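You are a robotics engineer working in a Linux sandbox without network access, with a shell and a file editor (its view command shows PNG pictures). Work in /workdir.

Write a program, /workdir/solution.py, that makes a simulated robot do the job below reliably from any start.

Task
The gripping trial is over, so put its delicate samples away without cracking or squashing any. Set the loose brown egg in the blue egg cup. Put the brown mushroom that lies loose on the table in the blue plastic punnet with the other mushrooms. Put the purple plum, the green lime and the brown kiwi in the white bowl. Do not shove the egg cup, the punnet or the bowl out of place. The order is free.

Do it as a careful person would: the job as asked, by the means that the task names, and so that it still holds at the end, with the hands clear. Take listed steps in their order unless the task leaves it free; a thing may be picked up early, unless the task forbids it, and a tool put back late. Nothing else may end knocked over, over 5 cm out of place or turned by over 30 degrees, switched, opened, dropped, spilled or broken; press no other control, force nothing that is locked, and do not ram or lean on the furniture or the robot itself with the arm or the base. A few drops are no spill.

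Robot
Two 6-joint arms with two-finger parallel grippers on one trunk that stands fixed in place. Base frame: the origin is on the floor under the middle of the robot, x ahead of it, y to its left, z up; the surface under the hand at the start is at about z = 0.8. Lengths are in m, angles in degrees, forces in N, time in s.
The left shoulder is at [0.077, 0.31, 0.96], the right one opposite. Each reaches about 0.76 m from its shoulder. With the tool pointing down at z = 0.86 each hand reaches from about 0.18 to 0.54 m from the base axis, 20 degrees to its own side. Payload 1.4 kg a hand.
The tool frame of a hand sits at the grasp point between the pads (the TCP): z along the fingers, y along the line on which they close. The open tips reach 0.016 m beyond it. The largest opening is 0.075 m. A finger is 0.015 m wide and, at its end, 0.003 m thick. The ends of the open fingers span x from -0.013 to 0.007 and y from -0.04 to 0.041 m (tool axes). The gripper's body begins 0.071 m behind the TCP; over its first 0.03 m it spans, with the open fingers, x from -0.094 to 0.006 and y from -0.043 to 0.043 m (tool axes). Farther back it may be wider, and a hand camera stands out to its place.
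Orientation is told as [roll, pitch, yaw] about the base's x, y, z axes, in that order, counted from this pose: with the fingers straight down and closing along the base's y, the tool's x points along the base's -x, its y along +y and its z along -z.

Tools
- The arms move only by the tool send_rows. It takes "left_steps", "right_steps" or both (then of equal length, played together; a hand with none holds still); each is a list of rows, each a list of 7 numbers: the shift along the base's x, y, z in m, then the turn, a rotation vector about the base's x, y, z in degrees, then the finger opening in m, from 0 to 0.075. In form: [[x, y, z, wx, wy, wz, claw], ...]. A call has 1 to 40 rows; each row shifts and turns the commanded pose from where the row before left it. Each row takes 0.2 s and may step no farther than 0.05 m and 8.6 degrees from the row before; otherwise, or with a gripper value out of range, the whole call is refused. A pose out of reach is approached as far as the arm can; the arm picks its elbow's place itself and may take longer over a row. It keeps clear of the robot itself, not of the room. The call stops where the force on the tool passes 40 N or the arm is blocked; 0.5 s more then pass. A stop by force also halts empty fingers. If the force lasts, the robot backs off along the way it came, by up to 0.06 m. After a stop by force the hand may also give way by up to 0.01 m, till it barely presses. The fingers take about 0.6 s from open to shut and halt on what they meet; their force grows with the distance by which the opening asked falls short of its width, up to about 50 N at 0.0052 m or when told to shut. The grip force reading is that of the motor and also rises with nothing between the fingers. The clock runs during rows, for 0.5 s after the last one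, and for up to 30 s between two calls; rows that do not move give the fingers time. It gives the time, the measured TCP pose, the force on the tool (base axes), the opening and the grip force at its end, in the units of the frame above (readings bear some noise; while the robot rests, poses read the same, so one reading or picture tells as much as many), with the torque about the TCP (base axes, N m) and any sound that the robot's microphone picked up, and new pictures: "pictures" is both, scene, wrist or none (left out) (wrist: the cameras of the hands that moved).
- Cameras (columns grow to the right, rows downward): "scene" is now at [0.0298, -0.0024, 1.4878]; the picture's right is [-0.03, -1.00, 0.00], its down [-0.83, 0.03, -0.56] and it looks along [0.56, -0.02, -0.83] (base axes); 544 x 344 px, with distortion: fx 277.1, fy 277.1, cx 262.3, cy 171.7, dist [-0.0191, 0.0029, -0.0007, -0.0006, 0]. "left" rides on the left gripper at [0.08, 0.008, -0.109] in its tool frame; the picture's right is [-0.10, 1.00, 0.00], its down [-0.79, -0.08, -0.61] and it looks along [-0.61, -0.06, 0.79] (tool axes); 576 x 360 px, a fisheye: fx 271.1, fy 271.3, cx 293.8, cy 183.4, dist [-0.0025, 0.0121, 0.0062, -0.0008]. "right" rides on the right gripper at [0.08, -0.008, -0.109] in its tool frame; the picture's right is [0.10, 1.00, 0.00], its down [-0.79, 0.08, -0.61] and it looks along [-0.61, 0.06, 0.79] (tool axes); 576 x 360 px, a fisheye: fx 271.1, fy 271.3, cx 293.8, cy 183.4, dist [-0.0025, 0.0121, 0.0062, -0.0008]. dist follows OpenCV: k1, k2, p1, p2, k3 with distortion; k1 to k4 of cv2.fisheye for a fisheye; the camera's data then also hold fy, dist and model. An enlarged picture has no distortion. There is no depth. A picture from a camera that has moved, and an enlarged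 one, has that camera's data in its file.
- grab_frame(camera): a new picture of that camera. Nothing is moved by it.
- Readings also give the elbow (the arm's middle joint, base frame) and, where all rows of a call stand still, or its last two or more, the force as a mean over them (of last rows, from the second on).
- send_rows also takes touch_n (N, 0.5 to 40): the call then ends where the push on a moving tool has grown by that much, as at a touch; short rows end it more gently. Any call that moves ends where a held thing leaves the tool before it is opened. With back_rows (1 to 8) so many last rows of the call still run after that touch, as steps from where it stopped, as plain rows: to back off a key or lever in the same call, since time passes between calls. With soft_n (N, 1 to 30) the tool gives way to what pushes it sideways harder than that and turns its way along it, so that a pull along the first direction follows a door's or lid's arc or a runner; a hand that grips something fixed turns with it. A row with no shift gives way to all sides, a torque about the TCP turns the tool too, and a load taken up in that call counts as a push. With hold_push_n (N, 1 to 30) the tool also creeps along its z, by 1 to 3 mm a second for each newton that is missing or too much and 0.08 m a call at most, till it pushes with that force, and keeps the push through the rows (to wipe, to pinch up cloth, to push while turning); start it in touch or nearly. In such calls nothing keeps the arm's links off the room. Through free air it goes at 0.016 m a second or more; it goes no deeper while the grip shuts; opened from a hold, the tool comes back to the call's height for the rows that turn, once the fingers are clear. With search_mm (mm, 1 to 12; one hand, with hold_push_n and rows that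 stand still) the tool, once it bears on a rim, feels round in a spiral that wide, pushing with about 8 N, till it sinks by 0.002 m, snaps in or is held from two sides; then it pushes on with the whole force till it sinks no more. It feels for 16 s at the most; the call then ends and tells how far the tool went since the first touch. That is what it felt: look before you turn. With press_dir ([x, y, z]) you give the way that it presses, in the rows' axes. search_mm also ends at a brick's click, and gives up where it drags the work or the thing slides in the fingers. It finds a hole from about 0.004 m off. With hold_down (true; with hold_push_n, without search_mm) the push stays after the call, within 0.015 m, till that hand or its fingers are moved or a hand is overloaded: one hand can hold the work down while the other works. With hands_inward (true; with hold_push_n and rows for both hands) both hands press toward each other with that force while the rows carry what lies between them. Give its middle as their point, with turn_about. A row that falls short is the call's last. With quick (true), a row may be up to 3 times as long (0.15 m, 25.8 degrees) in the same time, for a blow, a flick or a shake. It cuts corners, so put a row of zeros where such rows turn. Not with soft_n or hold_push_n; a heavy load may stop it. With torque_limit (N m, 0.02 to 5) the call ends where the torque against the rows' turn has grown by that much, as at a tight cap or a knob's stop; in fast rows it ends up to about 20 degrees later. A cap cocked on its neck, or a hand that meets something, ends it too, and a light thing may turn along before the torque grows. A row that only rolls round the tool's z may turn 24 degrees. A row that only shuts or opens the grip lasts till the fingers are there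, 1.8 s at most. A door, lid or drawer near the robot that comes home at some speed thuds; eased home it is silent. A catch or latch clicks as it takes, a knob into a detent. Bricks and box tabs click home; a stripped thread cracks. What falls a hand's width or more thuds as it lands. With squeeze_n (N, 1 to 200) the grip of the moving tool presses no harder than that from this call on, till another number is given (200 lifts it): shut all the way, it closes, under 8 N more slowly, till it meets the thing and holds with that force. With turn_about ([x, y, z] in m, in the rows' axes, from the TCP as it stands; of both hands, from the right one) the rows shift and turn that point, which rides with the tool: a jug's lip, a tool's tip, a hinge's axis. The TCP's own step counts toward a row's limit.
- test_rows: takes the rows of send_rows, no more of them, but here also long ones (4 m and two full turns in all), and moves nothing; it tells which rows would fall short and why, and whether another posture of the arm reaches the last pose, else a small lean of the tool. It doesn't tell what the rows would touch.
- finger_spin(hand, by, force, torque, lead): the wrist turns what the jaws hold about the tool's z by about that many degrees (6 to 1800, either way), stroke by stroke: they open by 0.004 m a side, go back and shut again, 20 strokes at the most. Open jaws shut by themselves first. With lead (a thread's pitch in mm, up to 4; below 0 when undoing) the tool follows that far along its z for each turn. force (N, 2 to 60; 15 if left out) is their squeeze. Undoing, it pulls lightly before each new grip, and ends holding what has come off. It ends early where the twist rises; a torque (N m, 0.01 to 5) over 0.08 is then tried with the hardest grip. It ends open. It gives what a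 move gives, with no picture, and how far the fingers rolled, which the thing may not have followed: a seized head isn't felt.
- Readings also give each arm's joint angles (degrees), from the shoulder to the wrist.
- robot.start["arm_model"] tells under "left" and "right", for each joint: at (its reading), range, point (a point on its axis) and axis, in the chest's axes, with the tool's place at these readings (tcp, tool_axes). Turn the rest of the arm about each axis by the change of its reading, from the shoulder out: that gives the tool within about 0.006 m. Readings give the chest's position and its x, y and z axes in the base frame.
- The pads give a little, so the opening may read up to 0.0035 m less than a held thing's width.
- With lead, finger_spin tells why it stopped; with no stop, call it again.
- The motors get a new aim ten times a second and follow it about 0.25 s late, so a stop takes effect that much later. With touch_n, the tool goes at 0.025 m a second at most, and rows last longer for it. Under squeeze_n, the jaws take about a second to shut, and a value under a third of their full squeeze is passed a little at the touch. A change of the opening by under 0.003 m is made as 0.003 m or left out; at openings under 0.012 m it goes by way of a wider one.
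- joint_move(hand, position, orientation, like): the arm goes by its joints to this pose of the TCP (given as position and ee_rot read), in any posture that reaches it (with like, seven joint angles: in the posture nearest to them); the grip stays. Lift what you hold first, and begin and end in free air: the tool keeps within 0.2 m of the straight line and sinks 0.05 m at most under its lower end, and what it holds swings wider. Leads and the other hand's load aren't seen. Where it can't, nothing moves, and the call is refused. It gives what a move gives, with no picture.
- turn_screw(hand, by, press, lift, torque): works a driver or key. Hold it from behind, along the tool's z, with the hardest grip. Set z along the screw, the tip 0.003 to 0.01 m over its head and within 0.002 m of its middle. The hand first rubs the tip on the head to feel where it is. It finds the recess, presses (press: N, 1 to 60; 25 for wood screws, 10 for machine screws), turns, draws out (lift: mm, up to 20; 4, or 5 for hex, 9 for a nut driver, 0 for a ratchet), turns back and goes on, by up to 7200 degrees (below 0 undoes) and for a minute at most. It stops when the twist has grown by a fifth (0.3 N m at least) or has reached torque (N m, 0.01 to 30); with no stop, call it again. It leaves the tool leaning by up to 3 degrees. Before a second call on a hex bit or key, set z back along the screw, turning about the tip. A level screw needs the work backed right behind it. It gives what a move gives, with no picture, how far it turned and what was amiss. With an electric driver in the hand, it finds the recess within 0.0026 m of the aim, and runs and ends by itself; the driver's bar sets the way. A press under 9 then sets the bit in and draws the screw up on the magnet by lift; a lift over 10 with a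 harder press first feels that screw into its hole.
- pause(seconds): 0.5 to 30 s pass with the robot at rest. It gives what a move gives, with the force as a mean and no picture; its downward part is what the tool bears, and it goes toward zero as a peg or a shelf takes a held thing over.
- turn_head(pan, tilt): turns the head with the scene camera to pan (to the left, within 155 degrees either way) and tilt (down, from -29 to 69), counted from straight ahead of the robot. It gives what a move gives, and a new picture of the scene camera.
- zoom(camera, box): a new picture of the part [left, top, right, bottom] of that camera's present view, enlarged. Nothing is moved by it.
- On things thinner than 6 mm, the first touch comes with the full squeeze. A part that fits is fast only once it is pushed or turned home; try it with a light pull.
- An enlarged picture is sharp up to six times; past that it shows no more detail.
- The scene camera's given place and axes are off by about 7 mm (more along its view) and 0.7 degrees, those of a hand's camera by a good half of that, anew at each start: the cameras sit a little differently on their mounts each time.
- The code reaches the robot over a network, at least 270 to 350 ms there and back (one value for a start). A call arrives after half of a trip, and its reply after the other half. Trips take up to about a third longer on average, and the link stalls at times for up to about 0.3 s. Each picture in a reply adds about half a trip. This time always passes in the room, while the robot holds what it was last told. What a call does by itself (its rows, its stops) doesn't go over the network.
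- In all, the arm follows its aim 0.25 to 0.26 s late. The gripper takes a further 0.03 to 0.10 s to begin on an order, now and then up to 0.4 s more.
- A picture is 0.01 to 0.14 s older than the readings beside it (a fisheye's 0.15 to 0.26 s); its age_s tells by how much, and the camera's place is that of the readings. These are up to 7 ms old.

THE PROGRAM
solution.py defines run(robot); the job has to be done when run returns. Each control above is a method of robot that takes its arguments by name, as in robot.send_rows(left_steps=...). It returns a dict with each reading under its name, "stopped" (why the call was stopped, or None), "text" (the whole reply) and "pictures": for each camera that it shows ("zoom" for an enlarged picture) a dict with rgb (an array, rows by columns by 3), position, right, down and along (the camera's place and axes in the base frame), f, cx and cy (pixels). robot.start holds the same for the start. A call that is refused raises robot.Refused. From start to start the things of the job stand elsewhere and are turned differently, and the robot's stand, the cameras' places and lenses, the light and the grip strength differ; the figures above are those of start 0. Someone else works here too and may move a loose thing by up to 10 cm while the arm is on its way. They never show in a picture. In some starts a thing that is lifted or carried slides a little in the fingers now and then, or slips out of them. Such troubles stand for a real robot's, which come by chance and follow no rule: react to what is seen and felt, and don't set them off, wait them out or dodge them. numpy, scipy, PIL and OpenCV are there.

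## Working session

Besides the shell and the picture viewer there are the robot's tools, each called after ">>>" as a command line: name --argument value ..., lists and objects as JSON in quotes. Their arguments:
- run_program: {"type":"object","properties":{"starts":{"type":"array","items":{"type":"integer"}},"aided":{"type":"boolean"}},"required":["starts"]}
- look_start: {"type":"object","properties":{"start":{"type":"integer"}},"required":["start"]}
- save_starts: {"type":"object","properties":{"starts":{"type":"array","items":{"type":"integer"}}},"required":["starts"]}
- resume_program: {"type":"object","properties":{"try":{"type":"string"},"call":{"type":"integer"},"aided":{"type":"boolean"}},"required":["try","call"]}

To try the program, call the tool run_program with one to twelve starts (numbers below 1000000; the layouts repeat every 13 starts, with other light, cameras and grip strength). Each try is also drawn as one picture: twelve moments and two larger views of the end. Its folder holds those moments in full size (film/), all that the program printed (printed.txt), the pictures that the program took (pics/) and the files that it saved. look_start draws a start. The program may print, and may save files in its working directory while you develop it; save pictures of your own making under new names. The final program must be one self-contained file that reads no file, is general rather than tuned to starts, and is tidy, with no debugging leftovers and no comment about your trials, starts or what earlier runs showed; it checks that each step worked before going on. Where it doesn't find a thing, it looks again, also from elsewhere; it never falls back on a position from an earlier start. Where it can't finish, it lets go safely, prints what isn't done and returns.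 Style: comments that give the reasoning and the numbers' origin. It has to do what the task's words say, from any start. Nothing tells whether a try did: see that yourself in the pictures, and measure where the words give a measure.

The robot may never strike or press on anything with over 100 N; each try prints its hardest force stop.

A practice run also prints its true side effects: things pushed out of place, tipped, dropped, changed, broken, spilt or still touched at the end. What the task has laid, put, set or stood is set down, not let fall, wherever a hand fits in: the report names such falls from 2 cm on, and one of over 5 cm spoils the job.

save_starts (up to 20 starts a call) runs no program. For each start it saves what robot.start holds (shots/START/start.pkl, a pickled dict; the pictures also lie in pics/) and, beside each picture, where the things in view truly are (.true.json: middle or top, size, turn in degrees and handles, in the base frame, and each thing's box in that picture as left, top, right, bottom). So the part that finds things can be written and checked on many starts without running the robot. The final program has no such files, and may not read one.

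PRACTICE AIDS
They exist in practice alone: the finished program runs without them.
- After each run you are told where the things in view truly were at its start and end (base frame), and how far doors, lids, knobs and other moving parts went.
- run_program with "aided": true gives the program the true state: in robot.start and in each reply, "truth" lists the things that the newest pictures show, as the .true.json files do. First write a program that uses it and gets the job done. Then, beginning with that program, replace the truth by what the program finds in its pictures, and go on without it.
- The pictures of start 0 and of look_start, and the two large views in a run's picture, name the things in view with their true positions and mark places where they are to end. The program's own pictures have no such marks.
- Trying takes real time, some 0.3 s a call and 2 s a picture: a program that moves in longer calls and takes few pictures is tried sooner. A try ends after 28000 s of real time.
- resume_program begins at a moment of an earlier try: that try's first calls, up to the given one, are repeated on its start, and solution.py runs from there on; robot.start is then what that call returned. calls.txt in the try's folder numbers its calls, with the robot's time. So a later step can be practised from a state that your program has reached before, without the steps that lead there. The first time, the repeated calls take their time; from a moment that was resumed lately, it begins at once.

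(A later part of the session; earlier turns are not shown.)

```bash
cd /workdir; cat src/d_plan.py
```

```text
# ---------------------------------------------------------------------------------------------------
# Choosing poses.  Costs have no unit: 1 is a slight drawback, 10 a serious one.
# ---------------------------------------------------------------------------------------------------

PAD_X = -0.002       # tool x of the middle of the pads
APPROACH_PLAY = 0.022   # by how much the fingers are wider than a thing on the way down to it
RELEASE_PLAY = 0.010    # and after letting go
SET_GAP = 0.003         # a thing is let go this far over its seat: about the error of the hand camera


class Terrain:
    """Distance to the nearest thing, on a grid round a place.  Things count as solid down to the table,
    so from a pose that is clear the hand can always go straight up."""
    CELL, HALF, LEVELS, FAR = 0.002, 115, 66, 15

    def __init__(self, things, middle):
        self.corner = np.array([*(middle[:2] - self.HALF * self.CELL), TABLE])
        tops = np.full((2 * self.HALF + 1,) * 2, -1, np.float32)
        for thing in things:
            cells = (thing.points(DENSE) - self.corner) / self.CELL
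            cells = cells[((cells[:, :2] > 0) & (cells[:, :2] < 2 * self.HALF)).all(1)]
            np.maximum.at(tops, tuple(cells[:, :2].round().astype(int).T), cells[:, 2])
        flat = np.minimum([gap_to(tops > level - 0.5) for level in range(self.LEVELS)], self.FAR) ** 2
        field = flat.copy()
        for down in range(1, self.FAR):
            field[down:] = np.minimum(field[down:], flat[:-down] + down ** 2)
        self.field = np.moveaxis(np.sqrt(field), 0, 2) * self.CELL

    def distance(self, points):
        cells = np.clip(((points - self.corner) / self.CELL + 0.5).astype(int), 0, np.array(self.field.shape) - 1)
        return self.field[cells[..., 0], cells[..., 1], cells[..., 2]]

    def room(self, positions, axes, shape, doubt=TILT_DOUBT):
        """For each pose of a shape: the room left to the nearest thing and to the table."""
        points = positions[:, None] + shape @ np.swapaxes(axes, 1, 2)
        margin = doubt * length(shape)
        return (self.distance(points) - margin).min(1), (points[..., 2] - TABLE - margin).min(1)


@dataclass
class Poses:
    """Candidate poses of the tool with their costs."""
    positions: np.ndarray
    axes: np.ndarray
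    costs: np.ndarray

    def where(self, kept):
        return Poses(self.positions[kept], self.axes[kept], self.costs[kept])

    def best(self, purpose):
        if not np.isfinite(self.costs).any():
            raise Setback(f"no clear pose {purpose}")
        i = self.costs.argmin()
        return self.positions[i], self.axes[i]

    def least(self):
        return self.costs.min(initial=np.inf)


def reach_cost(arm, positions, axes):
    """Poses near a joint's limit are poor, since the hand's error has yet to be made up for."""
    slack = np.minimum(arm.slack(positions, axes), arm.slack(positions + 0.07 * UP, axes) + 5)
    return np.where(slack > 2, 8 * np.exp(-slack / 7), np.inf)


def width_of(thing, axes):
    return np.ptp(axes[..., 1] @ thing.points(SPARSE).T, axis=-1)


def approach_opening(thing):
    return min(OPEN, 2 * RADII[thing.name][1] + APPROACH_PLAY)


def grasps(arm, thing, terrain):
    """Ways to take a thing across its narrow side."""
    axes = orientations(np.arange(-180, 180, 5), np.arange(-45, 56, 5), np.arange(-21, 22, 7))
    # Between flat pads an oval thing swings to its narrow side; that is slight below 1.5 mm of excess.
    excess = np.maximum(width_of(thing, axes) - 2 * RADII[thing.name][1], 0)
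    if thing.name in (EGG, KIWI, LIME):
        excess = 2 * (RADII[thing.name][0] - RADII[thing.name][1]) * (axes[:, :, 1] @ thing.axes[:, 0]) ** 2
    costs = excess / 0.0008 + (axes[:, 2, 1] / 0.18) ** 2 + ((axes[:, 2, 0] + 0.2) / 0.55) ** 2
    # The pads end 16 mm beyond the TCP; the thing's middle has to lie well within them.
    depths = np.array([0.001, 0.004, 0.007])
    seats = np.column_stack([np.full(3, PAD_X), np.zeros(3), depths])
    poses = Poses((thing.position - np.einsum("nij,kj->nki", axes, seats)).reshape(-1, 3), np.repeat(axes, 3, 0),
                  (costs[:, None] + (depths / 0.007) ** 2).ravel()).where(np.repeat(excess < 0.004, 3))
    poses.costs += reach_cost(arm, poses.positions, poses.axes)
    poses = poses.where(np.isfinite(poses.costs))
    beside, below = terrain.room(poses.positions, poses.axes, hand_shape(approach_opening(thing)))
    poses.costs += 10 * np.exp(-beside / 0.004) + 5 * np.exp(-below / 0.003)
    return poses.where((beside > 0.001) & (below > 0.0005))


def placings(arm, held, spots, axes, costs, terrain):
    """Ways to set a held thing (tool frame) down: each spot with each orientation, as low as all stays clear.

    `costs` is a table of spots by orientations.
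    """
    positions = spots[:, None] - axes @ held.position
    poses = Poses(positions.reshape(-1, 3), np.tile(axes, (len(spots), 1, 1)), costs.ravel())
    poses.costs = poses.costs + reach_cost(arm, poses.positions + 0.02 * UP, poses.axes)
    poses = poses.where(np.isfinite(poses.costs))
    hand, load = hand_shape(width_of(held, np.eye(3)) + RELEASE_PLAY), held.points(SPARSE)
    lift = np.full(len(poses.costs), 0.064)
    for step in 0.032 / 2 ** np.arange(6):   # halving down to 1 mm
        positions = poses.positions + (lift - step)[:, None] * UP
        clear = np.minimum(*terrain.room(positions, poses.axes, load, 0.0)) >= SET_GAP
        clear[clear] = np.minimum(*terrain.room(positions[clear], poses.axes[clear], hand)) >= 0.002
        lift -= step * clear
    poses.positions = poses.positions + lift[:, None] * UP
    beside, below = terrain.room(poses.positions, poses.axes, hand)
    poses.costs += lift / 0.003 + 2 * np.exp(-beside / 0.005) + 10 * np.exp(-below / 0.008)
    return poses.where(lift < 0.05)


def grid(half_x, half_y, step):
    x, y = np.meshgrid(np.arange(-half_x, half_x + 1e-6, step), np.arange(-half_y, half_y + 1e-6, step))
    return np.column_stack([x.ravel(), y.ravel(), np.zeros(x.size)])


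def bearing(arm, point):
    """Heading in degrees from the shoulder to a point."""
    way = point - arm.kinematics.base
    return np.degrees(np.arctan2(way[1], way[0]))


def egg_tilt_cost(cosine):
    """An egg that leans by up to 15 degrees still goes into the cup; beyond 30 it would stay on the rim."""
    tilt = np.degrees(np.arccos(np.minimum(np.abs(cosine), 1)))
    return np.where(tilt < 28, (tilt / 8) ** 2, np.inf)


def cup_orientations(arm, cup):
    return orientations(bearing(arm, cup.position) + np.arange(-130, 131, 10), np.arange(-70, 71, 4), (-10, 0, 10))


def placings_in(arm, held, vessel, contents, terrain):
    """Ways to set a held thing down in its vessel."""
    heading = bearing(arm, vessel.position)
    if vessel.name == CUP:
        axes = cup_orientations(arm, vessel)
        spots = np.array([[0, 0, PROFILE[CUP][-1][1] + RADII[EGG][0]]])
        costs = egg_tilt_cost(axes[:, 2] @ held.axes[:, 0])[None]
    else:
        axes = orientations(heading + np.arange(-75, 76, 15), np.arange(4, 53, 8))
        if vessel.name == BOWL:
            spots = grid(0.042, 0.042, 0.006)
            spots = spots[length(spots) < 0.046]
            # Three fruits fit side by side on a ring of 28 mm; one in the middle would block the others.
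            costs = (2 - len(contents)) * ((length(spots) - 0.028) / 0.008)[:, None] ** 2 / 2
            spots = spots + (PROFILE[BOWL][-1][1] + 0.021) * UP
        else:
            spots = grid(*(np.array(PUNNET_CORE) - 0.020), 0.005) + 0.023 * UP
            # The mushroom is kept about upright, so that it does not tumble against the others.
            costs = np.zeros((len(spots), 1)) + 20 * (1 - np.abs(axes[:, 2] @ held.axes[:, 2]))
        costs = costs + 0.5 * (1 + axes[:, :, 0] @ [np.cos(np.radians(heading)), np.sin(np.radians(heading)), 0])
    return placings(arm, held, vessel.position + spots @ vessel.axes.T, axes, costs, terrain)


def egg_grasps(arm, egg, cup, terrain, cup_terrain):
    """Grasps of the egg, each charged with the cost of standing it upright in the cup afterwards."""
    poses = grasps(arm, egg, terrain)
    axes = cup_orientations(arm, cup)
    seat = cup.position + (PROFILE[CUP][-1][1] + RADII[EGG][0]) * UP
    # A ball stands in for the egg here, since it is not yet known how the egg will lie in the hand.
    ends = placings(arm, Thing(FILLING, np.array([PAD_X, 0, 0.005])), seat[None], axes, np.zeros(len(axes)),
                    cup_terrain)
    along = unit(egg.axes[:, 0] @ poses.axes * [1, 0, 1])
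    poses.costs += (egg_tilt_cost(along @ ends.axes[:, 2].T) + ends.costs).min(1, initial=np.inf)
    return poses
```

```bash
cd /workdir; cat src/e_job.py
```

```text
# ---------------------------------------------------------------------------------------------------
# The job
# ---------------------------------------------------------------------------------------------------

ATTEMPTS = 6   # for each thing
RIM = {name: max(height for _, height in profile) for name, profile in PROFILE.items()}


def within_reach(points):
    """The part of the table that the job can lie on: ahead of the robot and within an arm's length."""
    return (points[..., 0] > 0.25) & (np.hypot(points[..., 0] - 0.08, np.abs(points[..., 1]) - 0.31) < 0.76)


def spot_vessels(picture):
    """Rough places of the vessels: where their colour, laid out on a map of the table, fills their shape
    and not its surroundings."""
    cell = 0.005
    x, y = np.mgrid[0.2:0.95:cell, -0.9:0.9:cell]
    patch = cell * (np.indices((57, 57)) - 28)

    def match(name, mask, height, inside, around):
        places = np.dstack([x, y, np.full_like(x, TABLE + height)])
        u, v = np.moveaxis(picture.pixels(places).astype(np.float32), 2, 0)
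        laid_out = cv2.remap(mask.astype(np.float32), u, v, cv2.INTER_LINEAR)
        score = cv2.filter2D(laid_out, -1, inside / inside.sum() - around / around.sum()) * within_reach(places)
        return score.max(), Thing(name, places.reshape(-1, 3)[score.argmax()] - height * UP)

    blue, radius, matches = picture.blue(), np.hypot(*patch), []
    for heading in np.radians(np.arange(-90, 90, 10)):
        axes = turn(heading * UP)
        beyond = (np.abs(np.tensordot(patch, axes[:2, :2], (0, 0))) - PUNNET_CORE).max(2) - 0.015
        score, punnet = match(PUNNET, blue, 0.040, (beyond < 0) & (beyond > -0.03), (beyond > 0.005) & (beyond < 0.025))
        matches.append((score, replace(punnet, axes=axes)))
    matches = [max(matches, key=lambda found: found[0]),
               match(BOWL, picture.white(), 0.066, (radius < 0.074) & (radius > 0.05), (radius > 0.08) & (radius < 0.1))]
    found = {thing.name: thing for score, thing in matches if score > 0.4}
    if PUNNET in found:
        blue &= gap_to(picture.cover(found[PUNNET].points(COLOURED))) > 0.008 * picture.scale(found[PUNNET].position)
    score, cup = match(CUP, blue, 0.025, radius < 0.024, (radius > 0.04) & (radius < 0.06))
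    return {**found, CUP: cup} if score > 0.25 else found


def lies_in(picture, lump, vessel):
    """Whether a lump is where something in the vessel would show."""
    height = {CUP: 0.072, BOWL: 0.048, PUNNET: 0.025}[vessel.name]
    off = (picture.on_level(lump.middle, TABLE + height) - vessel.position) @ vessel.axes
    if vessel.name == PUNNET:
        return (np.abs(off[:2]) < np.array(PUNNET_CORE) + 0.008).all()
    return length(off[:2]) < (0.016 if vessel.name == CUP else 0.062)


def spot_loose(picture, names, vessels):
    """Rough places of those of the named things that lie on the table."""
    lumps, middles = [], []
    for lump in picture.lumps(picture.produce(), 0.011 * picture.scale([0.75, 0.0, TABLE])):
        middle = picture.on_level(lump.middle, TABLE + 0.023)
        if within_reach(middle) and not any(lies_in(picture, lump, vessel) for vessel in vessels):
            lumps.append(lump)
            middles.append(middle)
    # All five show a circle of about 22 mm radius, unless they are partly hidden.
    costs = [[picture.tint_misfit(lump.mask, name) + (np.log(lump.radius / picture.scale(middle) / 0.022) / 0.2) ** 2
              for lump, middle in zip(lumps, middles)] for name in names]
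    return {names[i]: Thing(names[i], middles[j]) for i, j in assign(costs, 22).items()}


class Job:
    def __init__(self, robot):
        self.robot = robot
        self.arms = [Arm(robot, side) for side in ("left", "right")]
        self.things = {}     # by name: the vessels, and what lies loose on the table
        self.contents = {name: [] for name in VESSELS}   # what is in each vessel, in the vessel's frame
        self.spotted = {}    # rough places at the last survey of the things that have been left alone since
        self.let_go = set()  # things that have been set down in their vessel
        self.done = set()    # and have been seen there since
        self.overview = None
        self.egg_turns = 0

    # ----- what is where ---------------------------------------------------------------------------

    def everything(self, but=None):
        things = [thing for thing in self.things.values() if thing.name != but]
        for name, contents in self.contents.items():
            if vessel := self.things.get(name):
                things += [thing.out_of(vessel.position, vessel.axes) for thing in contents]
        return things

    def level(self):
        """A height 15 mm over everything, wherever it may have been moved."""
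        return 0.015 + max([thing.points(SPARSE)[:, 2].max() for thing in self.everything()] + [TABLE + RIM[BOWL]])

    def close_up(self, picture, things):
        """An enlarged picture of these things, or the picture itself if they nearly fill it."""
        pixels = picture.pixels(np.vstack([thing.points(SPARSE) for thing in things]))
        margin = 0.014 * picture.scale(things[0].position)
        low, high = np.clip([pixels.min(0) - margin, pixels.max(0) + margin], 0, picture.size[::-1])
        if (high - low).max() > 0.85 * picture.size[0] or (high - low).min() < 8:
            return picture
        reply = self.robot.zoom(camera=picture.arm.side if picture.arm else "scene",
                                box=[int(value) for value in (*low, *high)])
        return Picture(reply["pictures"]["zoom"], picture.wood, picture.arm)

    def measure(self, picture, rough):
        """Fit the shapes of newly spotted things to enlarged pictures."""
        for name, guess in rough.items():
            if name in self.things and length(self.spotted.get(name, np.inf) - guess.position) < 0.004:
                continue
            self.spotted[name] = guess.position
            near = self.close_up(picture, [guess])
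            outline = recognise(near, list({**rough, **self.things, name: guess}.values()), 0.03).get(name)
            self.things[name] = best_lie(replace(guess, outlines=(outline,)), 0.015).things[0] if outline else guess
            if name in VESSELS:
                self.contents[name] = [thing.into(self.things[name].position, self.things[name].axes)
                                       for thing in self.contents_of(self.things[name], near)]

    def contents_of(self, vessel, picture):
        least = 0.008 * picture.scale(vessel.position)
        if vessel.name == PUNNET:
            mouth = lathe([(0.006, RIM[PUNNET])], 0.01, PUNNET_CORE) @ vessel.axes.T + vessel.position
            return [Thing(FILLING, picture.on_level(lump.middle, TABLE + REST[FILLING]))
                    for lump in picture.lumps(picture.cover(mouth) & ~picture.blue(), least)]
        names = [name for name in self.let_go if HOME[name] == vessel.name]
        lumps = [lump for lump in picture.lumps(picture.produce(), least) if lies_in(picture, lump, vessel)]
        costs = [[picture.tint_misfit(lump.mask, name) + (lump.radius / least - 2.8) ** 2 for lump in lumps]
                 for name in names]
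        found = []
        for i, j in assign(costs, 30).items():
            middle = picture.on_level(lumps[j].middle, TABLE + (0.064 if vessel.name == CUP else 0.040))
            thing = Thing(names[i], middle, turn([0, -np.pi / 2 * (vessel.name == CUP), 0]))
            if outline := picture.outline(lumps[j].mask):
                thing = fit([replace(thing, outlines=(outline,))], [[0.01, 0.01, 0.004, 0.5, 0.5, 1.0]]).things[0]
            found.append(thing)
        return found

    def survey(self):
        """Look at the whole table with the arms out of the way."""
        for arm in self.arms:
            arm.park(self.level())
        self.overview = picture = Picture(self.robot.turn_head(pan=0, tilt=52)["pictures"]["scene"])
        vessels = spot_vessels(picture)
        self.things = {name: thing for name, thing in self.things.items() if name in vessels or name in HOME}
        self.measure(picture, vessels)
        filled = [self.things[name] for name in vessels if name != CUP or EGG in self.let_go]
        loose = spot_loose(picture, list(HOME), filled)
        self.things = {name: thing for name, thing in self.things.items() if name in vessels or name in loose}
        self.measure(picture, loose)
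        inside = {MUSHROOM if thing.name == FILLING else thing.name
                  for contents in self.contents.values() for thing in contents}
        self.done = (self.let_go & inside) - set(loose)

    def locate_hand(self, arm, outlines, focus):
        """Correct the hand's believed pose, and the things' places, so that all agrees with these outlines."""
        seen = [replace(thing, outlines=(outlines[name], *thing.outlines[:2 * (name == focus)]))
                for name, thing in self.things.items() if name in outlines]
        if not seen:
            return {}
        # The scene camera places things against each other to about 3 mm.
        result = fit(seen, [resting_spread(thing.name, 0.003) for thing in seen], arm.position, arm.doubt())
        arm.shift, arm.twist = arm.shift + result.shift, result.twist @ arm.twist
        good = {}
        for thing, miss in zip(result.things, result.misses):
            if miss < 0.002:
                good[thing.name] = thing
                self.things[thing.name] = replace(thing, outlines=self.things[thing.name].outlines)
        return good

    def look(self, arm, focus=None):
        """Find the hand among the things with its own camera; measure the focus, and what it holds, closely."""
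        def expected():
            return self.everything() + ([arm.held.out_of(arm.position, arm.axes)] if arm.held else [])

        wide = Picture(self.robot.grab_frame(camera=arm.side)["pictures"][arm.side], arm.wood, arm)
        arm.wood = wide.wood
        self.locate_hand(arm, recognise(wide, expected(), 0.025 + 3 * arm.doubt()[0]), None)
        wide.locate()
        outlines = recognise(wide, expected(), 0.02)
        subjects = [thing for thing in expected() if thing.name == focus] + expected()[-1:] * bool(arm.held)
        if subjects and (near := self.close_up(wide, subjects)) is not wide:
            sharp = recognise(near, expected(), 0.02)
            outlines.update({thing.name: sharp[thing.name] for thing in subjects if thing.name in sharp})
        if arm.held:
            self.measure_held(arm, outlines.get(arm.held.name))
        seen = self.locate_hand(arm, outlines, focus)
        arm.located_at = arm.read_position, arm.read_axes
        if focus:
            if focus not in seen:
                raise Setback(f"the {focus} is not where it was")
            self.things[focus] = best_lie(seen[focus], 0.0005).things[0] if focus == EGG else seen[focus]

    @staticmethod
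    def measure_held(arm, outline):
        """A held thing may have slid along the pads, or swung about the line between them."""
        if outline:
            outline = Outline((outline.origin - arm.position) @ arm.axes, outline.rays @ arm.axes, outline.blur)
            result = fit([replace(arm.held, outlines=(outline,))], [[0.006, 0.001, 0.006, 0.05, 0.1, 0.05]])
            if result.misses[0] < 0.002:
                arm.held = result.things[0]

    # ----- taking and putting ----------------------------------------------------------------------

    def go_over(self, arm, position, axes):
        """Travel to above a pose, a little back along the fingers, from where the camera sees the place."""
        lookout = position - 0.04 * axes[:, 2]
        lookout[2] = max(position[2] + 0.05, arm.height_over(self.level(), axes))
        arm.travel(lookout, axes, self.level())

    def approach(self, arm, focus, plan, standoff):
        """Bring the hand to the best pose of a plan, which is made anew after each look.

        The last look is taken from `standoff` right above the pose, so that little can go astray after it.
        """
        position, axes = plan().best(f"at the {focus or 'table'}")
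        self.go_over(arm, position, axes)
        for _ in range(6):
            self.look(arm, focus)
            poses = plan()
            # A change of mind has to pay for itself.
            poses.costs += (np.minimum((length(turn_between(axes, poses.axes)) / 9) ** 2, 8)
                            + np.minimum((length(poses.positions - position) / 0.012) ** 2, 4))
            position, axes = poses.best(f"at the {focus or 'table'}")
            above = position + standoff * UP
            turning = length(turn_between(arm.axes, axes))
            if length(above - arm.position) < 0.010 and turning < 8:
                arm.settle(above, axes, 0.003)
                arm.settle(position, axes, 0.002)
                return
            if turning > 20:
                self.go_over(arm, position, axes)
                continue
            if length(above - arm.position) > 0.015:
                arm.rise(self.level())
            arm.line(np.array([*above[:2], max(above[2], arm.position[2])]), axes, CARRY)
            arm.settle(above, axes, 0.004)
        raise Setback(f"the hand does not come to rest over the {focus or 'table'}")

    def terrain(self, name, but=None):
        return Terrain(self.everything(but), self.things[name].position)

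    def grasps(self, arm, name):
        return grasps(arm, self.things[name], self.terrain(name, but=name))

    def egg_grasps(self, arm):
        return egg_grasps(arm, self.things[EGG], self.things[CUP], self.terrain(EGG, but=EGG),
                          self.terrain(CUP, but=EGG))

    def placings(self, arm, held):
        home = HOME[held.name]
        return placings_in(arm, held, self.things[home], self.contents[home], self.terrain(home, but=held.name))

    def take(self, arm, name, plan):
        self.spotted.pop(name, None)
        arm.claw = approach_opening(self.things[name])
        self.approach(arm, name, plan, 0.035)
        arm.fingers(0.0)
        thing = self.things.pop(name).into(arm.position, arm.axes)
        if not 0.7 < arm.opening / (2 * RADII[name][1]) < 1.2:
            raise Setback(f"the fingers closed to {arm.opening * 1000:.0f} mm on the {name}")
        # The pads centre the thing between them, and swing its long axis square to their line.
        thing.position[1] = 0
        if name in (EGG, KIWI, LIME):
            thing.axes = turn(np.cross(thing.axes[:, 0], unit(thing.axes[:, 0] * [1, 0, 1]))) @ thing.axes
        arm.held = thing
        arm.rise(self.level())

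    def release(self, arm):
        arm.held = None
        arm.fingers(min(OPEN, arm.opening + RELEASE_PLAY + 0.002))
        arm.line(arm.position + 0.045 * UP)
        arm.rise(self.level())

    def put(self, arm):
        name = arm.held.name
        self.spotted.pop(HOME[name], None)
        self.approach(arm, HOME[name], lambda: self.placings(arm, arm.held), 0.022 if name == EGG else 0.035)
        self.let_go.add(name)
        self.release(arm)

    def free_spot(self, arm, was):
        """A place of bare wood, well inside the table's edge and the arm's reach, near where a thing was."""
        spots = grid(0.25, 0.4, 0.01) + [0.5, was.position[1], TABLE]
        picture = self.overview
        bare = picture.bare() | (gap_to(picture.cover(was.points(SPARSE))) < 4)
        u, v = np.clip(picture.pixels(spots), 0, np.array(picture.size[::-1]) - 1).astype(int).T
        clear = gap_to(~ndimage.binary_closing(bare, iterations=2))[v, u] / picture.scale(was.position)
        apart = np.min([length(spots[:, None, :2] - thing.points(SPARSE)[::5, :2]).min(1)
                        for thing in self.everything()], 0)
        # With the tool pointing down, the arm has most freedom about 0.42 m from its shoulder.
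        costs = (((length((spots - arm.kinematics.base)[:, :2]) - 0.42) / 0.04) ** 2
                 + 30 * np.exp(-clear / 0.018) + 30 * np.exp(-apart / 0.03) + length(spots - was.position) / 0.08)
        return spots[np.where(clear > 0.025, costs, np.inf).argmin()]

    def lay_down(self, arm, was):
        """Set the held thing on the table.  An egg is laid across the arm: so it is easiest to stand up."""
        spot = self.free_spot(arm, was) + (REST[was.name] - SET_GAP) * UP
        axes = orientations(bearing(arm, spot) + np.arange(-130, 131, 5), np.arange(-40, 56, 5), (-14, -7, 0, 7, 14))

        def plan():
            lie = axes @ arm.held.axes
            if was.name == EGG:
                outward = unit((spot - arm.kinematics.base) * [1, 1, 0])
                costs = ((lie[:, 2, 0] + 0.17) / 0.15) ** 2 + (lie[:, :, 0] @ outward / 0.3) ** 2
            else:
                costs = 60 * (1 - lie[:, 2] @ was.axes[2])
            return placings(arm, arm.held, spot[None], axes, costs[None], Terrain(self.everything(), spot))

        self.approach(arm, None, plan, 0.03)
        self.release(arm)

    def move(self, name):
        """One attempt to put a thing in its vessel, or to lay the egg so that it can be."""
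        if name not in self.things or HOME[name] not in self.things:
            raise Setback(f"the {name if name not in self.things else HOME[name]} is not to be seen")
        was, upend = self.things[name], name == EGG
        costs = [self.cost_with(arm, name) for arm in self.arms]
        if upend and min(costs) > 22 + 15 * self.egg_turns:
            upend, costs = False, [self.grasps(arm, name).least() for arm in self.arms]
            self.egg_turns += 1
        if not np.isfinite(min(costs)):
            raise Setback(f"neither hand has a clear way to the {name}")
        arm = self.arms[int(np.argmin(costs))]
        try:
            self.take(arm, name, lambda: self.egg_grasps(arm) if upend else self.grasps(arm, name))
            if upend or name != EGG:
                self.put(arm)
        finally:
            self.free_hand(arm, was)

    def cost_with(self, arm, name):
        if name == EGG:
            return self.egg_grasps(arm).least()
        poses = self.grasps(arm, name)
        if not np.isfinite(poses.least()):
            return np.inf
        return poses.least() + self.placings(arm, self.things[name].into(*poses.best(name))).least()

    def free_hand(self, arm, was):
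        """Leave the hand empty, open and over everything."""
        if arm.held:
            self.lay_down(arm, was)
        elif arm.claw == 0:
            arm.fingers(approach_opening(was))
        arm.rise(self.level())

    def work(self):
        attempts = dict.fromkeys(HOME, 0)
        while True:
            self.survey()
            # What has failed waits for the others, which may be in its way.  The egg is last by HOME's
            # order: the hand has to swing low and wide to stand it up.
            waiting = [name for name in HOME if name not in self.done and attempts[name] < ATTEMPTS]
            if not waiting:
                return
            name = min(waiting, key=lambda name: attempts[name] // 2)
            attempts[name] += 1
            try:
                self.move(name)
            except Setback as setback:
                print(f"{setback}; looking again")


def run(robot):
    job = Job(robot)
    try:
        job.work()
    except (Setback, robot.Refused) as trouble:
        print(f"cannot go on: {trouble}")
    for name, home in HOME.items():
        print(f"the {name} is in the {home}" if name in job.done else f"NOT DONE: the {name} is not in the {home}")
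```

```bash
cd /workdir; cat dev/tail.py dev/build.py dev/lib.py
```

```text
# ======== development only ========
import pickle, time, traceback
np.set_printoptions(precision=1, suppress=True, linewidth=170)
_run = run
LOG, TXT = [], []
def note(*a): TXT.append(' '.join(str(x) for x in a))
_NM={'egg':EGG,'egg cup':CUP,'brown mushroom':MUSHROOM,'mushroom punnet':PUNNET,'plum':PLUM,'cereal bowl':BOWL,'lime':LIME,'kiwi':KIWI}
class Rec:
    def __init__(s, robot): s.r, s.start, s.Refused, s.truth, s.t, s.n = robot, robot.start, robot.Refused, {}, 0, 0; LOG.append(('start', {}, robot.start))
    def __getattr__(s, k):
        def call(**kw):
            r = getattr(s.r, k)(**kw); LOG.append((k, kw, r)); s.t = r.get('time', s.t); s.n += 1
            for t in r.get('truth') or []:
                if t['name'] in _NM: s.truth[_NM[t['name']]] = t
            return r
        return call
def hpr(R):
    e = Rotation.from_matrix(R @ DOWN.T).as_euler('ZXY', degrees=True); return np.array([e[0], -e[2], e[1]]).round(0)
def _wrap(cls, name, after):
    f = getattr(cls, name)
    def g(self, *a, **k):
        t = time.process_time()
        try: r = f(self, *a, **k)
        except Setback as e: note('  !', name, e); raise
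        after(self, a, r, time.process_time() - t); return r
    setattr(cls, name, g)
def _true(j, n):
    t = j.robot.truth.get(n)
    if t is None: return None
    p = np.array(t['centre'])
    if n in VESSELS: p[2] = TABLE
    if n == MUSHROOM: p[2] += 0.007
    return p
def _err(j, t):
    p = _true(j, t.name); return '' if p is None else f'err{(t.position - p) * 1000}'
def _lie(t): a = t.axes[:, 0]; return f'h{np.degrees(np.arctan2(a[1], a[0])):.0f}/d{-np.degrees(np.arcsin(a[2])):.0f}'
def _survey(j, a, r, dt):
    note(f'#{j.robot.n} t={j.robot.t:.0f} SURVEY cpu{dt:.1f} done', sorted(j.done), {k: len(v) for k, v in j.contents.items()})
    for t in j.everything():
        if t.name != FILLING: note('     ', t.name, t.position * 1000, _lie(t), _err(j, t))
def _look(j, a, r, dt):
    arm, f = a[0], a[1]
    s = f'#{j.robot.n} t={j.robot.t:.0f} look {arm.side} {f} cpu{dt:.1f} at{arm.position * 1000}{hpr(arm.axes)} shift{arm.shift * 1000} twist{turn_between(np.eye(3), arm.twist)}'
    if f: s += f' {_lie(j.things[f])} {_err(j, j.things[f])}'
    if arm.held: s += f' held{arm.held.position * 1000} {_err(j, arm.held.out_of(arm.position, arm.axes))}'
    note(s)
_fit = fit
def fit(things, *a):
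    r = _fit(things, *a)
    if len(a) > 1: note('        fit', ' '.join(f'{t.name[:5]}:{len(t.outlines[0].rays)}/{m * 1000:.1f}/{length(t.position - g.position) * 1000:.0f}' for t, g, m in zip(r.things, things, r.misses)))
    return r
_wrap(Job, 'survey', _survey); _wrap(Job, 'look', _look)
def _appr(j, a, r, dt):
    arm = a[0]
    note(f'#{j.robot.n} t={j.robot.t:.0f} ARRIVED {a[1]} cpu{dt:.1f} at{arm.position * 1000}{hpr(arm.axes)}')
    if VERBOSE: j.robot.grab_frame(camera=arm.side)
    if arm.held:
        h = arm.held.out_of(arm.position, arm.axes); note('      release', h.position * 1000, _lie(h), _err(j, h), 'true', _true(j, h.name) is not None and _true(j, h.name) * 1000, j.robot.truth.get(h.name, {}).get('tilt'))
_wrap(Job, 'approach', _appr)
_wrap(Job, 'cost_with', lambda j, a, r, dt: note('   cost', a[0].side, a[1], round(r, 1), f'cpu{dt:.1f}'))
_wrap(Job, 'take', lambda j, a, r, dt: note(f'#{j.robot.n} TOOK', a[1], 'opening', a[0].opening, 'held', a[0].held.position * 1000))
_wrap(Job, 'move', lambda *a: None)
VERBOSE = False
def run(robot):
    global VERBOSE
    VERBOSE = 'truth' in robot.start
    t = time.time()
    try: _run(Rec(robot))
    except Exception: note(traceback.format_exc()); print(traceback.format_exc()[-600:])
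    finally:
        note('real', round(time.time() - t))
        for k, kw, r in LOG:
            for p in r.get('pictures', {}).values():
                if isinstance(p['rgb'], np.ndarray): p['rgb'] = cv2.imencode('.png', p['rgb'])[1].tobytes()
        pickle.dump(LOG, open('log.pkl', 'wb')); open('notes.txt', 'w').write('\n'.join(TXT) + '\n')
import glob,sys
src=''.join(open(f).read() for f in sorted(glob.glob('/workdir/src/[a-y]_*.py')))
if sys.argv[1:]!=['clean']: src+=open('/workdir/dev/tail.py').read()
open('/workdir/solution.py','w').write(src);compile(src,'s','exec')
import glob,pickle,json,sys,time
src=''.join(open(f).read() for f in sorted(glob.glob('/workdir/src/[a-y]_*.py')))
open('/workdir/dev/sol.py','w').write(src)
sys.path.insert(0,'/workdir/dev')
from sol import *
np.set_printoptions(precision=1,suppress=True,linewidth=170)
def tool_of(r,h): return np.array(r[h+'_position']),Rotation.from_euler('xyz',r[h+'_ee_rot'],degrees=True).as_matrix()@DOWN,r[h+'_opening']
def draw(im,pic,pts,col,hull=True):
    px=pic.pixels(pts)
    if hull: cv2.polylines(im,[cv2.convexHull((px*8).round().astype('i4'))],True,col,1,cv2.LINE_AA,3)
    else:
        for p in px: cv2.circle(im,tuple(int(v) for v in p.round()),1,col,-1)
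def sheet(ims,cols,w,path='/workdir/dev/m1.png'):
    ims=[cv2.resize(i,(w,int(w*i.shape[0]/i.shape[1])),interpolation=cv2.INTER_AREA) for i in ims]
    rows=[]
    for i in range(0,len(ims),cols):
        r=ims[i:i+cols];h=max(a.shape[0] for a in r)
        r=[np.pad(a,((0,h-a.shape[0]),(0,0),(0,0))) for a in r]+[np.zeros((h,w,3),'u1')]*(cols-len(r));rows.append(np.hstack(r))
    cv2.imwrite(path,np.vstack(rows))
def load(run):
    d=glob.glob(f'/workdir/runs/*{run}')[-1] if not run.startswith('/') else run
    log=pickle.load(open(d+'/log.pkl','rb'))
    for k,kw,r in log:
        for p in r.get('pictures',{}).values():
            if isinstance(p['rgb'],bytes): p['rgb']=cv2.imdecode(np.frombuffer(p['rgb'],'u1'),1)
    return log
def pics(log,ns,cols=3,w=480):
    ims=[]
    for n in ns:
        for p in log[n][2].get('pictures',{}).values():
            im=p['rgb'][...,::-1].copy();cv2.putText(im,str(n),(5,20),0,.7,(0,255,0),2);ims.append(im)
    sheet(ims,cols,w)
NM={"egg":EGG,"egg cup":CUP,"brown mushroom":MUSHROOM,"mushroom punnet":PUNNET,"plum":PLUM,"cereal bowl":BOWL,"lime":LIME,"kiwi":KIWI}
def true_things(th):
    W={}
    for t in th:
        if t['name'] in NM:
            n=NM[t['name']];p=np.array(t['centre'])
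            if n in VESSELS: p[2]=TABLE
            if n==MUSHROOM and t.get('tilt',0)<25: p[2]+=0.007
            W[n]=Thing(n,p)
    return W
class FakeRobot:
    def __init__(s,log): s.start=log[0][2]
def views(run):
    """yield (n, camera, Picture, arm, truth things, wide picture)"""
    log=load(run);arms={h:Arm(FakeRobot(log),h) for h in('left','right')};W={};wide=None
    for n,(k,kw,r) in enumerate(log):
        if 'left_position' in r:
            for a in arms.values(): a.read(r)
        W={**W,**true_things(r.get('truth') or [])}
        if n and r.get('pictures'):
            cam=kw.get('camera','scene');arm=arms.get(cam);d=list(r['pictures'].values())[0]
            yield n,cam,k=='zoom',d,arm,W
```

```bash
cd /workdir; ls runs; ls runs/008_start0; head -c 9000 runs/008_start0/notes.txt; cat dev/calls.py
```

```text
002_start0
003_start0
004_start0
004_start11
004_start6
005_start0
005_start11
005_start6
007_start11
008_start0
calls.txt
film
film.png
log.pkl
notes.txt
pics
printed.txt
solution.py
#13 t=10 SURVEY cpu1.0 done [] {'punnet': 5, 'bowl': 0, 'egg cup': 0}
      punnet [573.8  63.8 800. ] h0/d-0 err[-4.2 -6.2  0. ]
      bowl [ 579.7 -192.   800. ] h0/d-0 err[-1.3 -7.   0. ]
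      egg cup [464.9 197.2 800. ] h0/d-0 err[-4.1 -6.8  0. ]
      kiwi [ 401.7 -184.7  823.5] h23/d-5 err[-2.3 -5.7  0.5]
      lime [ 440.6 -411.   823.4] h41/d-0 err[-1.4 -7.  -0.6]
      plum [ 553.4 -398.1  824. ] h-91/d66 err[ 0.4 -9.1 -3. ]
      mushroom [371.6 155.9 826. ] h-0/d-0 err[-5.4 -8.1 -0. ]
      egg [479.  335.6 821.1] h85/d8 err[-7.  -9.4  2.1]
   cost left kiwi inf cpu0.2
   cost right kiwi 6.6 cpu1.0
        fit bowl:25/1.0/22 egg c:44/1.0/1 kiwi:65/0.5/2 lime:80/0.4/1 plum:80/0.7/2 mushr:80/0.5/1 egg:60/0.9/2
        fit egg c:44/1.0/0 kiwi:66/0.5/2 lime:80/0.4/0 plum:80/0.7/2 mushr:80/0.4/0 egg:60/1.0/1
#16 t=21 look right kiwi cpu0.3 at[ 397.3 -200.1  899.6][22.  4.  1.] shift[ -0.  -11.3  -1.3] twist[-0.3  0.5 -2.4] h22/d-8 err[-1.1 -9.1  0.6]
        fit egg c:42/1.0/3 kiwi:60/0.4/1 lime:69/3.3/1 plum:67/0.7/2 mushr:80/0.5/1 egg:47/0.6/2
        fit egg c:42/1.0/1 kiwi:59/0.5/1 lime:69/3.2/0 plum:67/0.7/1 mushr:80/0.5/1 egg:47/0.6/1
#21 t=27 look right kiwi cpu0.3 at[ 400.2 -189.7  861.2][26.  6.  0.] shift[  0.  -12.3  -1.5] twist[ 0.2  0.1 -2.1] h21/d-9 err[ -0.7 -10.7   0.6]
#27 t=36 ARRIVED kiwi cpu1.2 at[ 401.4 -190.1  827.3][25.  5.  0.]
#30 TOOK kiwi opening 0.0503 held [0.1 0.  2.9]
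        fit punne:54/0.4/3 bowl:25/0.2/14
        fit punne:54/0.3/1 bowl:25/0.1/1
#33 t=49 look right bowl cpu0.2 at[ 596.3 -200.2  921.7][12. 37.  0.] shift[ 3.3 -7.5 -2.9] twist[ 1.1 -0.5 -0.7] h0/d-0 err[  4.6 -10.3   0. ] held[0.2 0.4 3.7] err[ 3.2 -9.4 -1.3]
        fit punne:36/0.3/1
        fit punne:36/0.4/0
  ! look the bowl is not where it was
  ! approach the bowl is not where it was
        fit punne:41/0.8/2 bowl:48/2.4/1
        fit punne:41/0.7/1 bowl:48/2.3/1
#42 t=67 look right None cpu0.2 at[ 405.7 -101.7  913.1][-70.   3.   1.] shift[-14.9 -14.   -5.1] twist[ 0.7 -3.  -1.2] held[1.9 0.6 1.8] err[-18.3  -7.7   0.1]
        fit punne:33/1.3/3
        fit punne:33/0.9/1
#47 t=74 look right None cpu0.2 at[423.3 -95.2 856.3][-70.   0.   0.] shift[-12.  -11.4  -5.5] twist[ 0.9 -2.7 -1.2] held[1.6 0.2 1.4] err[-14.1  -6.7  -0.1]
#53 t=82 ARRIVED None cpu1.6 at[420.  -96.2 826.7][-70.  -0.   0.]
      release [419.6 -94.7 825.3] h-73/d-0 err[-14.4  -5.7   0.3] true [434. -89. 825.] None
  ! move the bowl is not where it was
#62 t=94 SURVEY cpu0.4 done [] {'punnet': 5, 'bowl': 0, 'egg cup': 0}
      punnet [573.9  63.6 800. ] h1/d-0 err[-4.1 -6.4  0. ]
      bowl [ 579.8 -191.9  800. ] h0/d-0 err[-1.2 -6.9  0. ]
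      egg cup [463.4 194.9 799.8] h0/d-0 err[-5.6 -9.1 -0.2]
      lime [ 441.1 -410.2  823.2] h45/d1 err[-0.9 -6.2 -0.8]
      plum [ 549.6 -393.   824.4] h-80/d54 err[-3.4 -4.  -2.6]
      mushroom [372.2 157.3 826.7] h1/d4 err[-4.8 -6.7  0.7]
      egg [479.5 339.6 822.4] h114/d4 err[-6.5 -5.4  3.4]
      kiwi [428.7 -93.8 823.5] h105/d4 err[-4.3 -5.8  0.5]
   cost left kiwi inf cpu0.2
   cost right kiwi 7.0 cpu0.8
        fit punne:57/0.5/2 mushr:47/0.8/1 kiwi:78/0.6/1
        fit punne:57/0.4/0 mushr:47/0.7/0 kiwi:63/0.3/0
#65 t=104 look right kiwi cpu0.2 at[ 437.  -108.8  913.9][103.  16.   3.] shift[ -5.9 -10.2  -3.6] twist[ 0.   1.  -2.3] h109/d-1 err[-4.5 -6.8  0.6]
        fit punne:37/0.2/1 kiwi:73/0.5/1
        fit punne:37/0.2/0 kiwi:67/0.4/0
#70 t=111 look right kiwi cpu0.2 at[427.8 -97.2 862.6][106.  15.  -1.] shift[-7.4 -9.5 -2.4] twist[-0.3  0.5 -2.1] h108/d-2 err[-4.  -7.6  0.5]
#76 t=120 ARRIVED kiwi cpu1.0 at[432.  -97.7 830. ][105.  15.  -0.]
#79 TOOK kiwi opening 0.0495 held [-0.9  0.   7.5]
        fit punne:33/0.5/2 bowl:30/0.6/3 plum:53/0.8/2
        fit punne:33/0.4/1 bowl:30/0.4/0 plum:53/0.9/1
#83 t=137 look right bowl cpu0.2 at[ 575.  -180.2  929.2][-3. 36. -0.] shift[-5.3 -3.6 -0.7] twist[ 0.5 -0.1 -2.5] h0/d-0 err[-4.3 -6.8  0.1] held[0.3 0.3 6.7] err[-8.3 -5.2  0.6]
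        fit punne:33/0.2/2 plum:80/3.6/3
        fit punne:33/0.3/1 plum:80/3.0/2
  ! look the bowl is not where it was
  ! approach the bowl is not where it was
        fit punne:13/1.9/1 bowl:63/1.0/1 egg c:45/0.8/3 mushr:80/0.4/2 egg:34/2.0/2
        fit punne:13/1.8/1 bowl:63/0.8/1 egg c:45/0.8/1 mushr:80/0.4/1 egg:34/2.5/1
#90 t=150 look right None cpu0.3 at[416.1 -90.1 925.4][30.  9. -1.] shift[-6.5 -3.6  1.4] twist[-1.4  0.3 -3.6] held[-1.1  0.3  8.3] err[-7.9 -3.9  4.4]
        fit bowl:53/0.8/1 egg c:42/1.2/4 mushr:80/0.4/2 egg:53/1.3/4
        fit bowl:53/0.8/0 mushr:80/0.4/1 egg:53/1.0/1
#95 t=157 look right None cpu0.2 at[416.5 -87.6 865.3][32. 12.  1.] shift[-7.1 -6.5  1.6] twist[-0.6  0.4 -3. ] held[-0.8  0.1  8. ] err[-8.5 -6.2  3.7]
#99 t=164 ARRIVED None cpu1.8 at[418.1 -84.6 835.4][31. 10.  0.]
      release [420.  -83.4 827.7] h32/d6 err[-8.  -6.4  3.7] true [428. -77. 824.] None
  ! move the bowl is not where it was
#108 t=176 SURVEY cpu0.3 done [] {'punnet': 5, 'bowl': 0, 'egg cup': 0}
      punnet [574.5  67.  800.1] h-0/d-0 err[-3.5 -3.   0.1]
      bowl [ 579.8 -191.9  800. ] h0/d-0 err[-1.2 -6.9  0. ]
      egg cup [465.3 202.4 799.9] h0/d-0 err[-3.7 -1.6 -0.1]
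      lime [ 441.1 -410.2  823.2] h45/d1 err[-0.9 -6.2 -0.8]
      plum [ 553.4 -398.   824.1] h-91/d68 err[ 0.4 -9.  -2.9]
      mushroom [370.  159.4 827. ] h0/d4 err[-7.  -4.6  1. ]
      egg [480.4 335.5 820.9] h125/d4 err[-5.6 -9.5  1.9]
      kiwi [423.  -83.6 823.5] h33/d-3 err[-4.  -6.6  0.5]
   cost left lime inf cpu0.1
   cost right lime 5.9 cpu1.0
        fit egg c:56/0.9/2 lime:80/0.3/1 plum:52/0.6/1 mushr:80/0.7/2
        fit egg c:56/0.9/0 lime:77/0.3/0 mushr:80/0.7/0
#111 t=184 look right lime cpu0.2 at[ 436.5 -417.7  906.3][45.  7. -1.] shift[-4.5 -8.8 -0.4] twist[ 0.3 -0.8 -2.5] h34/d0 err[-0.9 -7.6 -0.7]
        fit egg c:59/0.7/2 lime:80/0.3/1 mushr:80/0.5/1
        fit egg c:59/0.8/1 lime:77/0.3/0 mushr:80/0.5/0
#116 t=190 look right lime cpu0.2 at[ 439.3 -411.7  859.7][45.  4.  1.] shift[-3.9 -8.2 -0.7] twist[-0.1  0.1 -2.4] h34/d-1 err[-1.8 -8.8 -0.6]
#122 t=199 ARRIVED lime cpu1.2 at[ 439.8 -414.8  827.3][45.  5. -1.]
#125 TOOK lime opening 0.0456 held [-1.8  0.   1.8]
        fit punne:53/0.4/1 bowl:29/0.2/1
        fit punne:53/0.3/0 bowl:29/0.3/0
#128 t=212 look right bowl cpu0.1 at[ 581.4 -191.   917.9][11. 37.  0.] shift[-2.2 -5.5 -2.5] twist[ 1.1 -0.3 -2.1] h0/d-0 err[-1.7 -5.5  0. ] held[-3.5 -0.4  9.3] err[ 4.6 -4.7 -6.4]
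        fit punne:52/0.4/0
        fit punne:52/0.4/0
  ! look the bowl is not where it was
  ! approach the bowl is not where it was
        fit bowl:48/0.7/3 plum:80/0.4/2
        fit bowl:48/0.6/1 plum:80/0.4/1
#136 t=226 look right None cpu0.2 at[ 428.3 -478.3  914. ][-23.  16.  -1.] shift[ -6.6 -10.9 -14.1] twist[-1.2 -5.5 -0.7] held[-2.7  0.4  6.5] err[ -5.5 -12.7 -15.5]
        fit bowl:40/1.0/1 plum:80/0.3/3
        fit bowl:40/1.1/0 plum:80/0.3/1
#140 t=232 look right None cpu0.2 at[ 438.6 -479.9  863.4][-26.  16.  -0.] shift[ -3.5 -11.6 -15.1] twist[-1.8 -6.4 -1.2] held[-1.4  1.   5.4] err[ -3.4 -12.3 -17.3]
#143 t=237 ARRIVED None cpu1.3 at[ 437.  -479.9  830.3][-25.  15.  -0.]
      release [ 439.9 -480.2  825.5] h-23/d3 err[ -4.1 -13.2 -17.5] true [ 444. -467.  843.] None
  ! move the bowl is not where it was
#152 t=246 SURVEY cpu0.3 done [] {'punnet': 5, 'bowl': 0, 'egg cup': 0}
      punnet [574.2  65.7 800.1] h4/d-0 err[-3.8 -4.3  0.1]
      bowl [ 579.7 -191.7  800. ] h0/d-0 err[-1.3 -6.7  0. ]
      egg cup [464.1 205.  799.9] h0/d-0 err[-4.9  1.  -0.1]
      plum [ 548.1 -400.8  824.9] h-48/d58 err[ -4.9 -11.8  -2.1]
      mushroom [371.8 158.5 826.4] h1/d4 err[-5.2 -5.5  0.4]
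      egg [480.4 335.5 820.9] h125/d4 err[-5.6 -9.5  1.9]
      kiwi [423.  -83.7 823.5] h33/d-2 err[-4.  -6.7  0.5]
      lime [ 445.7 -475.   823.3] h136/d1 err[-1.3 -8.  -0.7]
   cost left lime inf cpu0.1
   cost right lime 6.1 cpu0.6
        fit plum:80/0.3/2 lime:80/0.3/2
        fit plum:80/0.3/0 lime:74/0.3/1
#155 t=252 look right lime cpu0.2 at[ 434.3 -463.1  908. ][-45.  15.  -2.] shift[ -4.6 -10.  -12.5] twist[-2.9 -4.8 -1.2] h138/d1 err[-1.5 -9.9 -1.7]
        fit plum:80/0.3/1 lime:80/0.5/2
        fit plum:80/0.3/1 lime:73/0.3/1
#160 t=258 look right lime cpu0.2 at[ 446.5 -473.6  861.6][-45.  15.  -0.] shift[-1.6 -9.2 -8.9] twist[-3.4 -4.3 -1.4] h137/d2 err[ -2.2 -10.7  -3. ]
#166 t=267 ARRIVED lime cpu0.9 at[ 442.7 -475.1  826.6][-45.  16.   0.]
#169 TOOK lime opening 0.0464 held [-3.9  0.   4.1]
        fit punne:65/0.5/1 bowl:29/0.2/1
        fit punne:65/0.4/1 bowl:49/0.2/1
#173 t=281 look right bowl cpu0.2 at[ 575.7 -193.5  929.3][11. 34.  6.] shift[-1.5 -5.8 -2.4] twist[ 0.6 -0.1 -2. ] h0/d-0 err[-0.9 -5.5  0. ] held[-3.8  0.3 14.4] err[ 2.4 -4.3 -5.5]
        fit punne:54/0.3/0
        fit punne:54/0.3/0
  ! look the bowl is not where it was
  ! approach the bowl is not where it was
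        fit bowl:46/0.8/0 plum:80/0.4/0
        fit bowl:46/0.7/0 plum:80/0.4/0
#183 t=299 loofrom lib import *
log=load(sys.argv[1]);a,b=int(sys.argv[2]),int(sys.argv[3]);prev={h:tool_of(log[0][2],h) for h in('left','right')}
for n,(k,kw,r) in enumerate(log):
    if k=='send_rows':
        h='left' if 'left_steps' in kw else 'right';rows=np.array(kw[h+'_steps']);P,R,o=tool_of(r,h)
        T=np.eye(3)
        for w in rows[:,3:6]: T=turn(np.radians(w))@T
        if a<=n<=b: print(n,h[0],len(rows),f"t={r['time']:.1f}",'cmd',rows[:,:3].sum(0)*1000,'miss',(P-prev[h][0]-rows[:,:3].sum(0))*1000,'rot',turn_between(T@prev[h][1],R),f'claw {rows[-1,6]*1000:.0f}/{o*1000:.1f}','F',r[h+'_ft_force'],r['stopped'] or '')
        prev[h]=(P,R,o)
    elif a<=n<=b: print(n,k,kw.get('camera',''))
```

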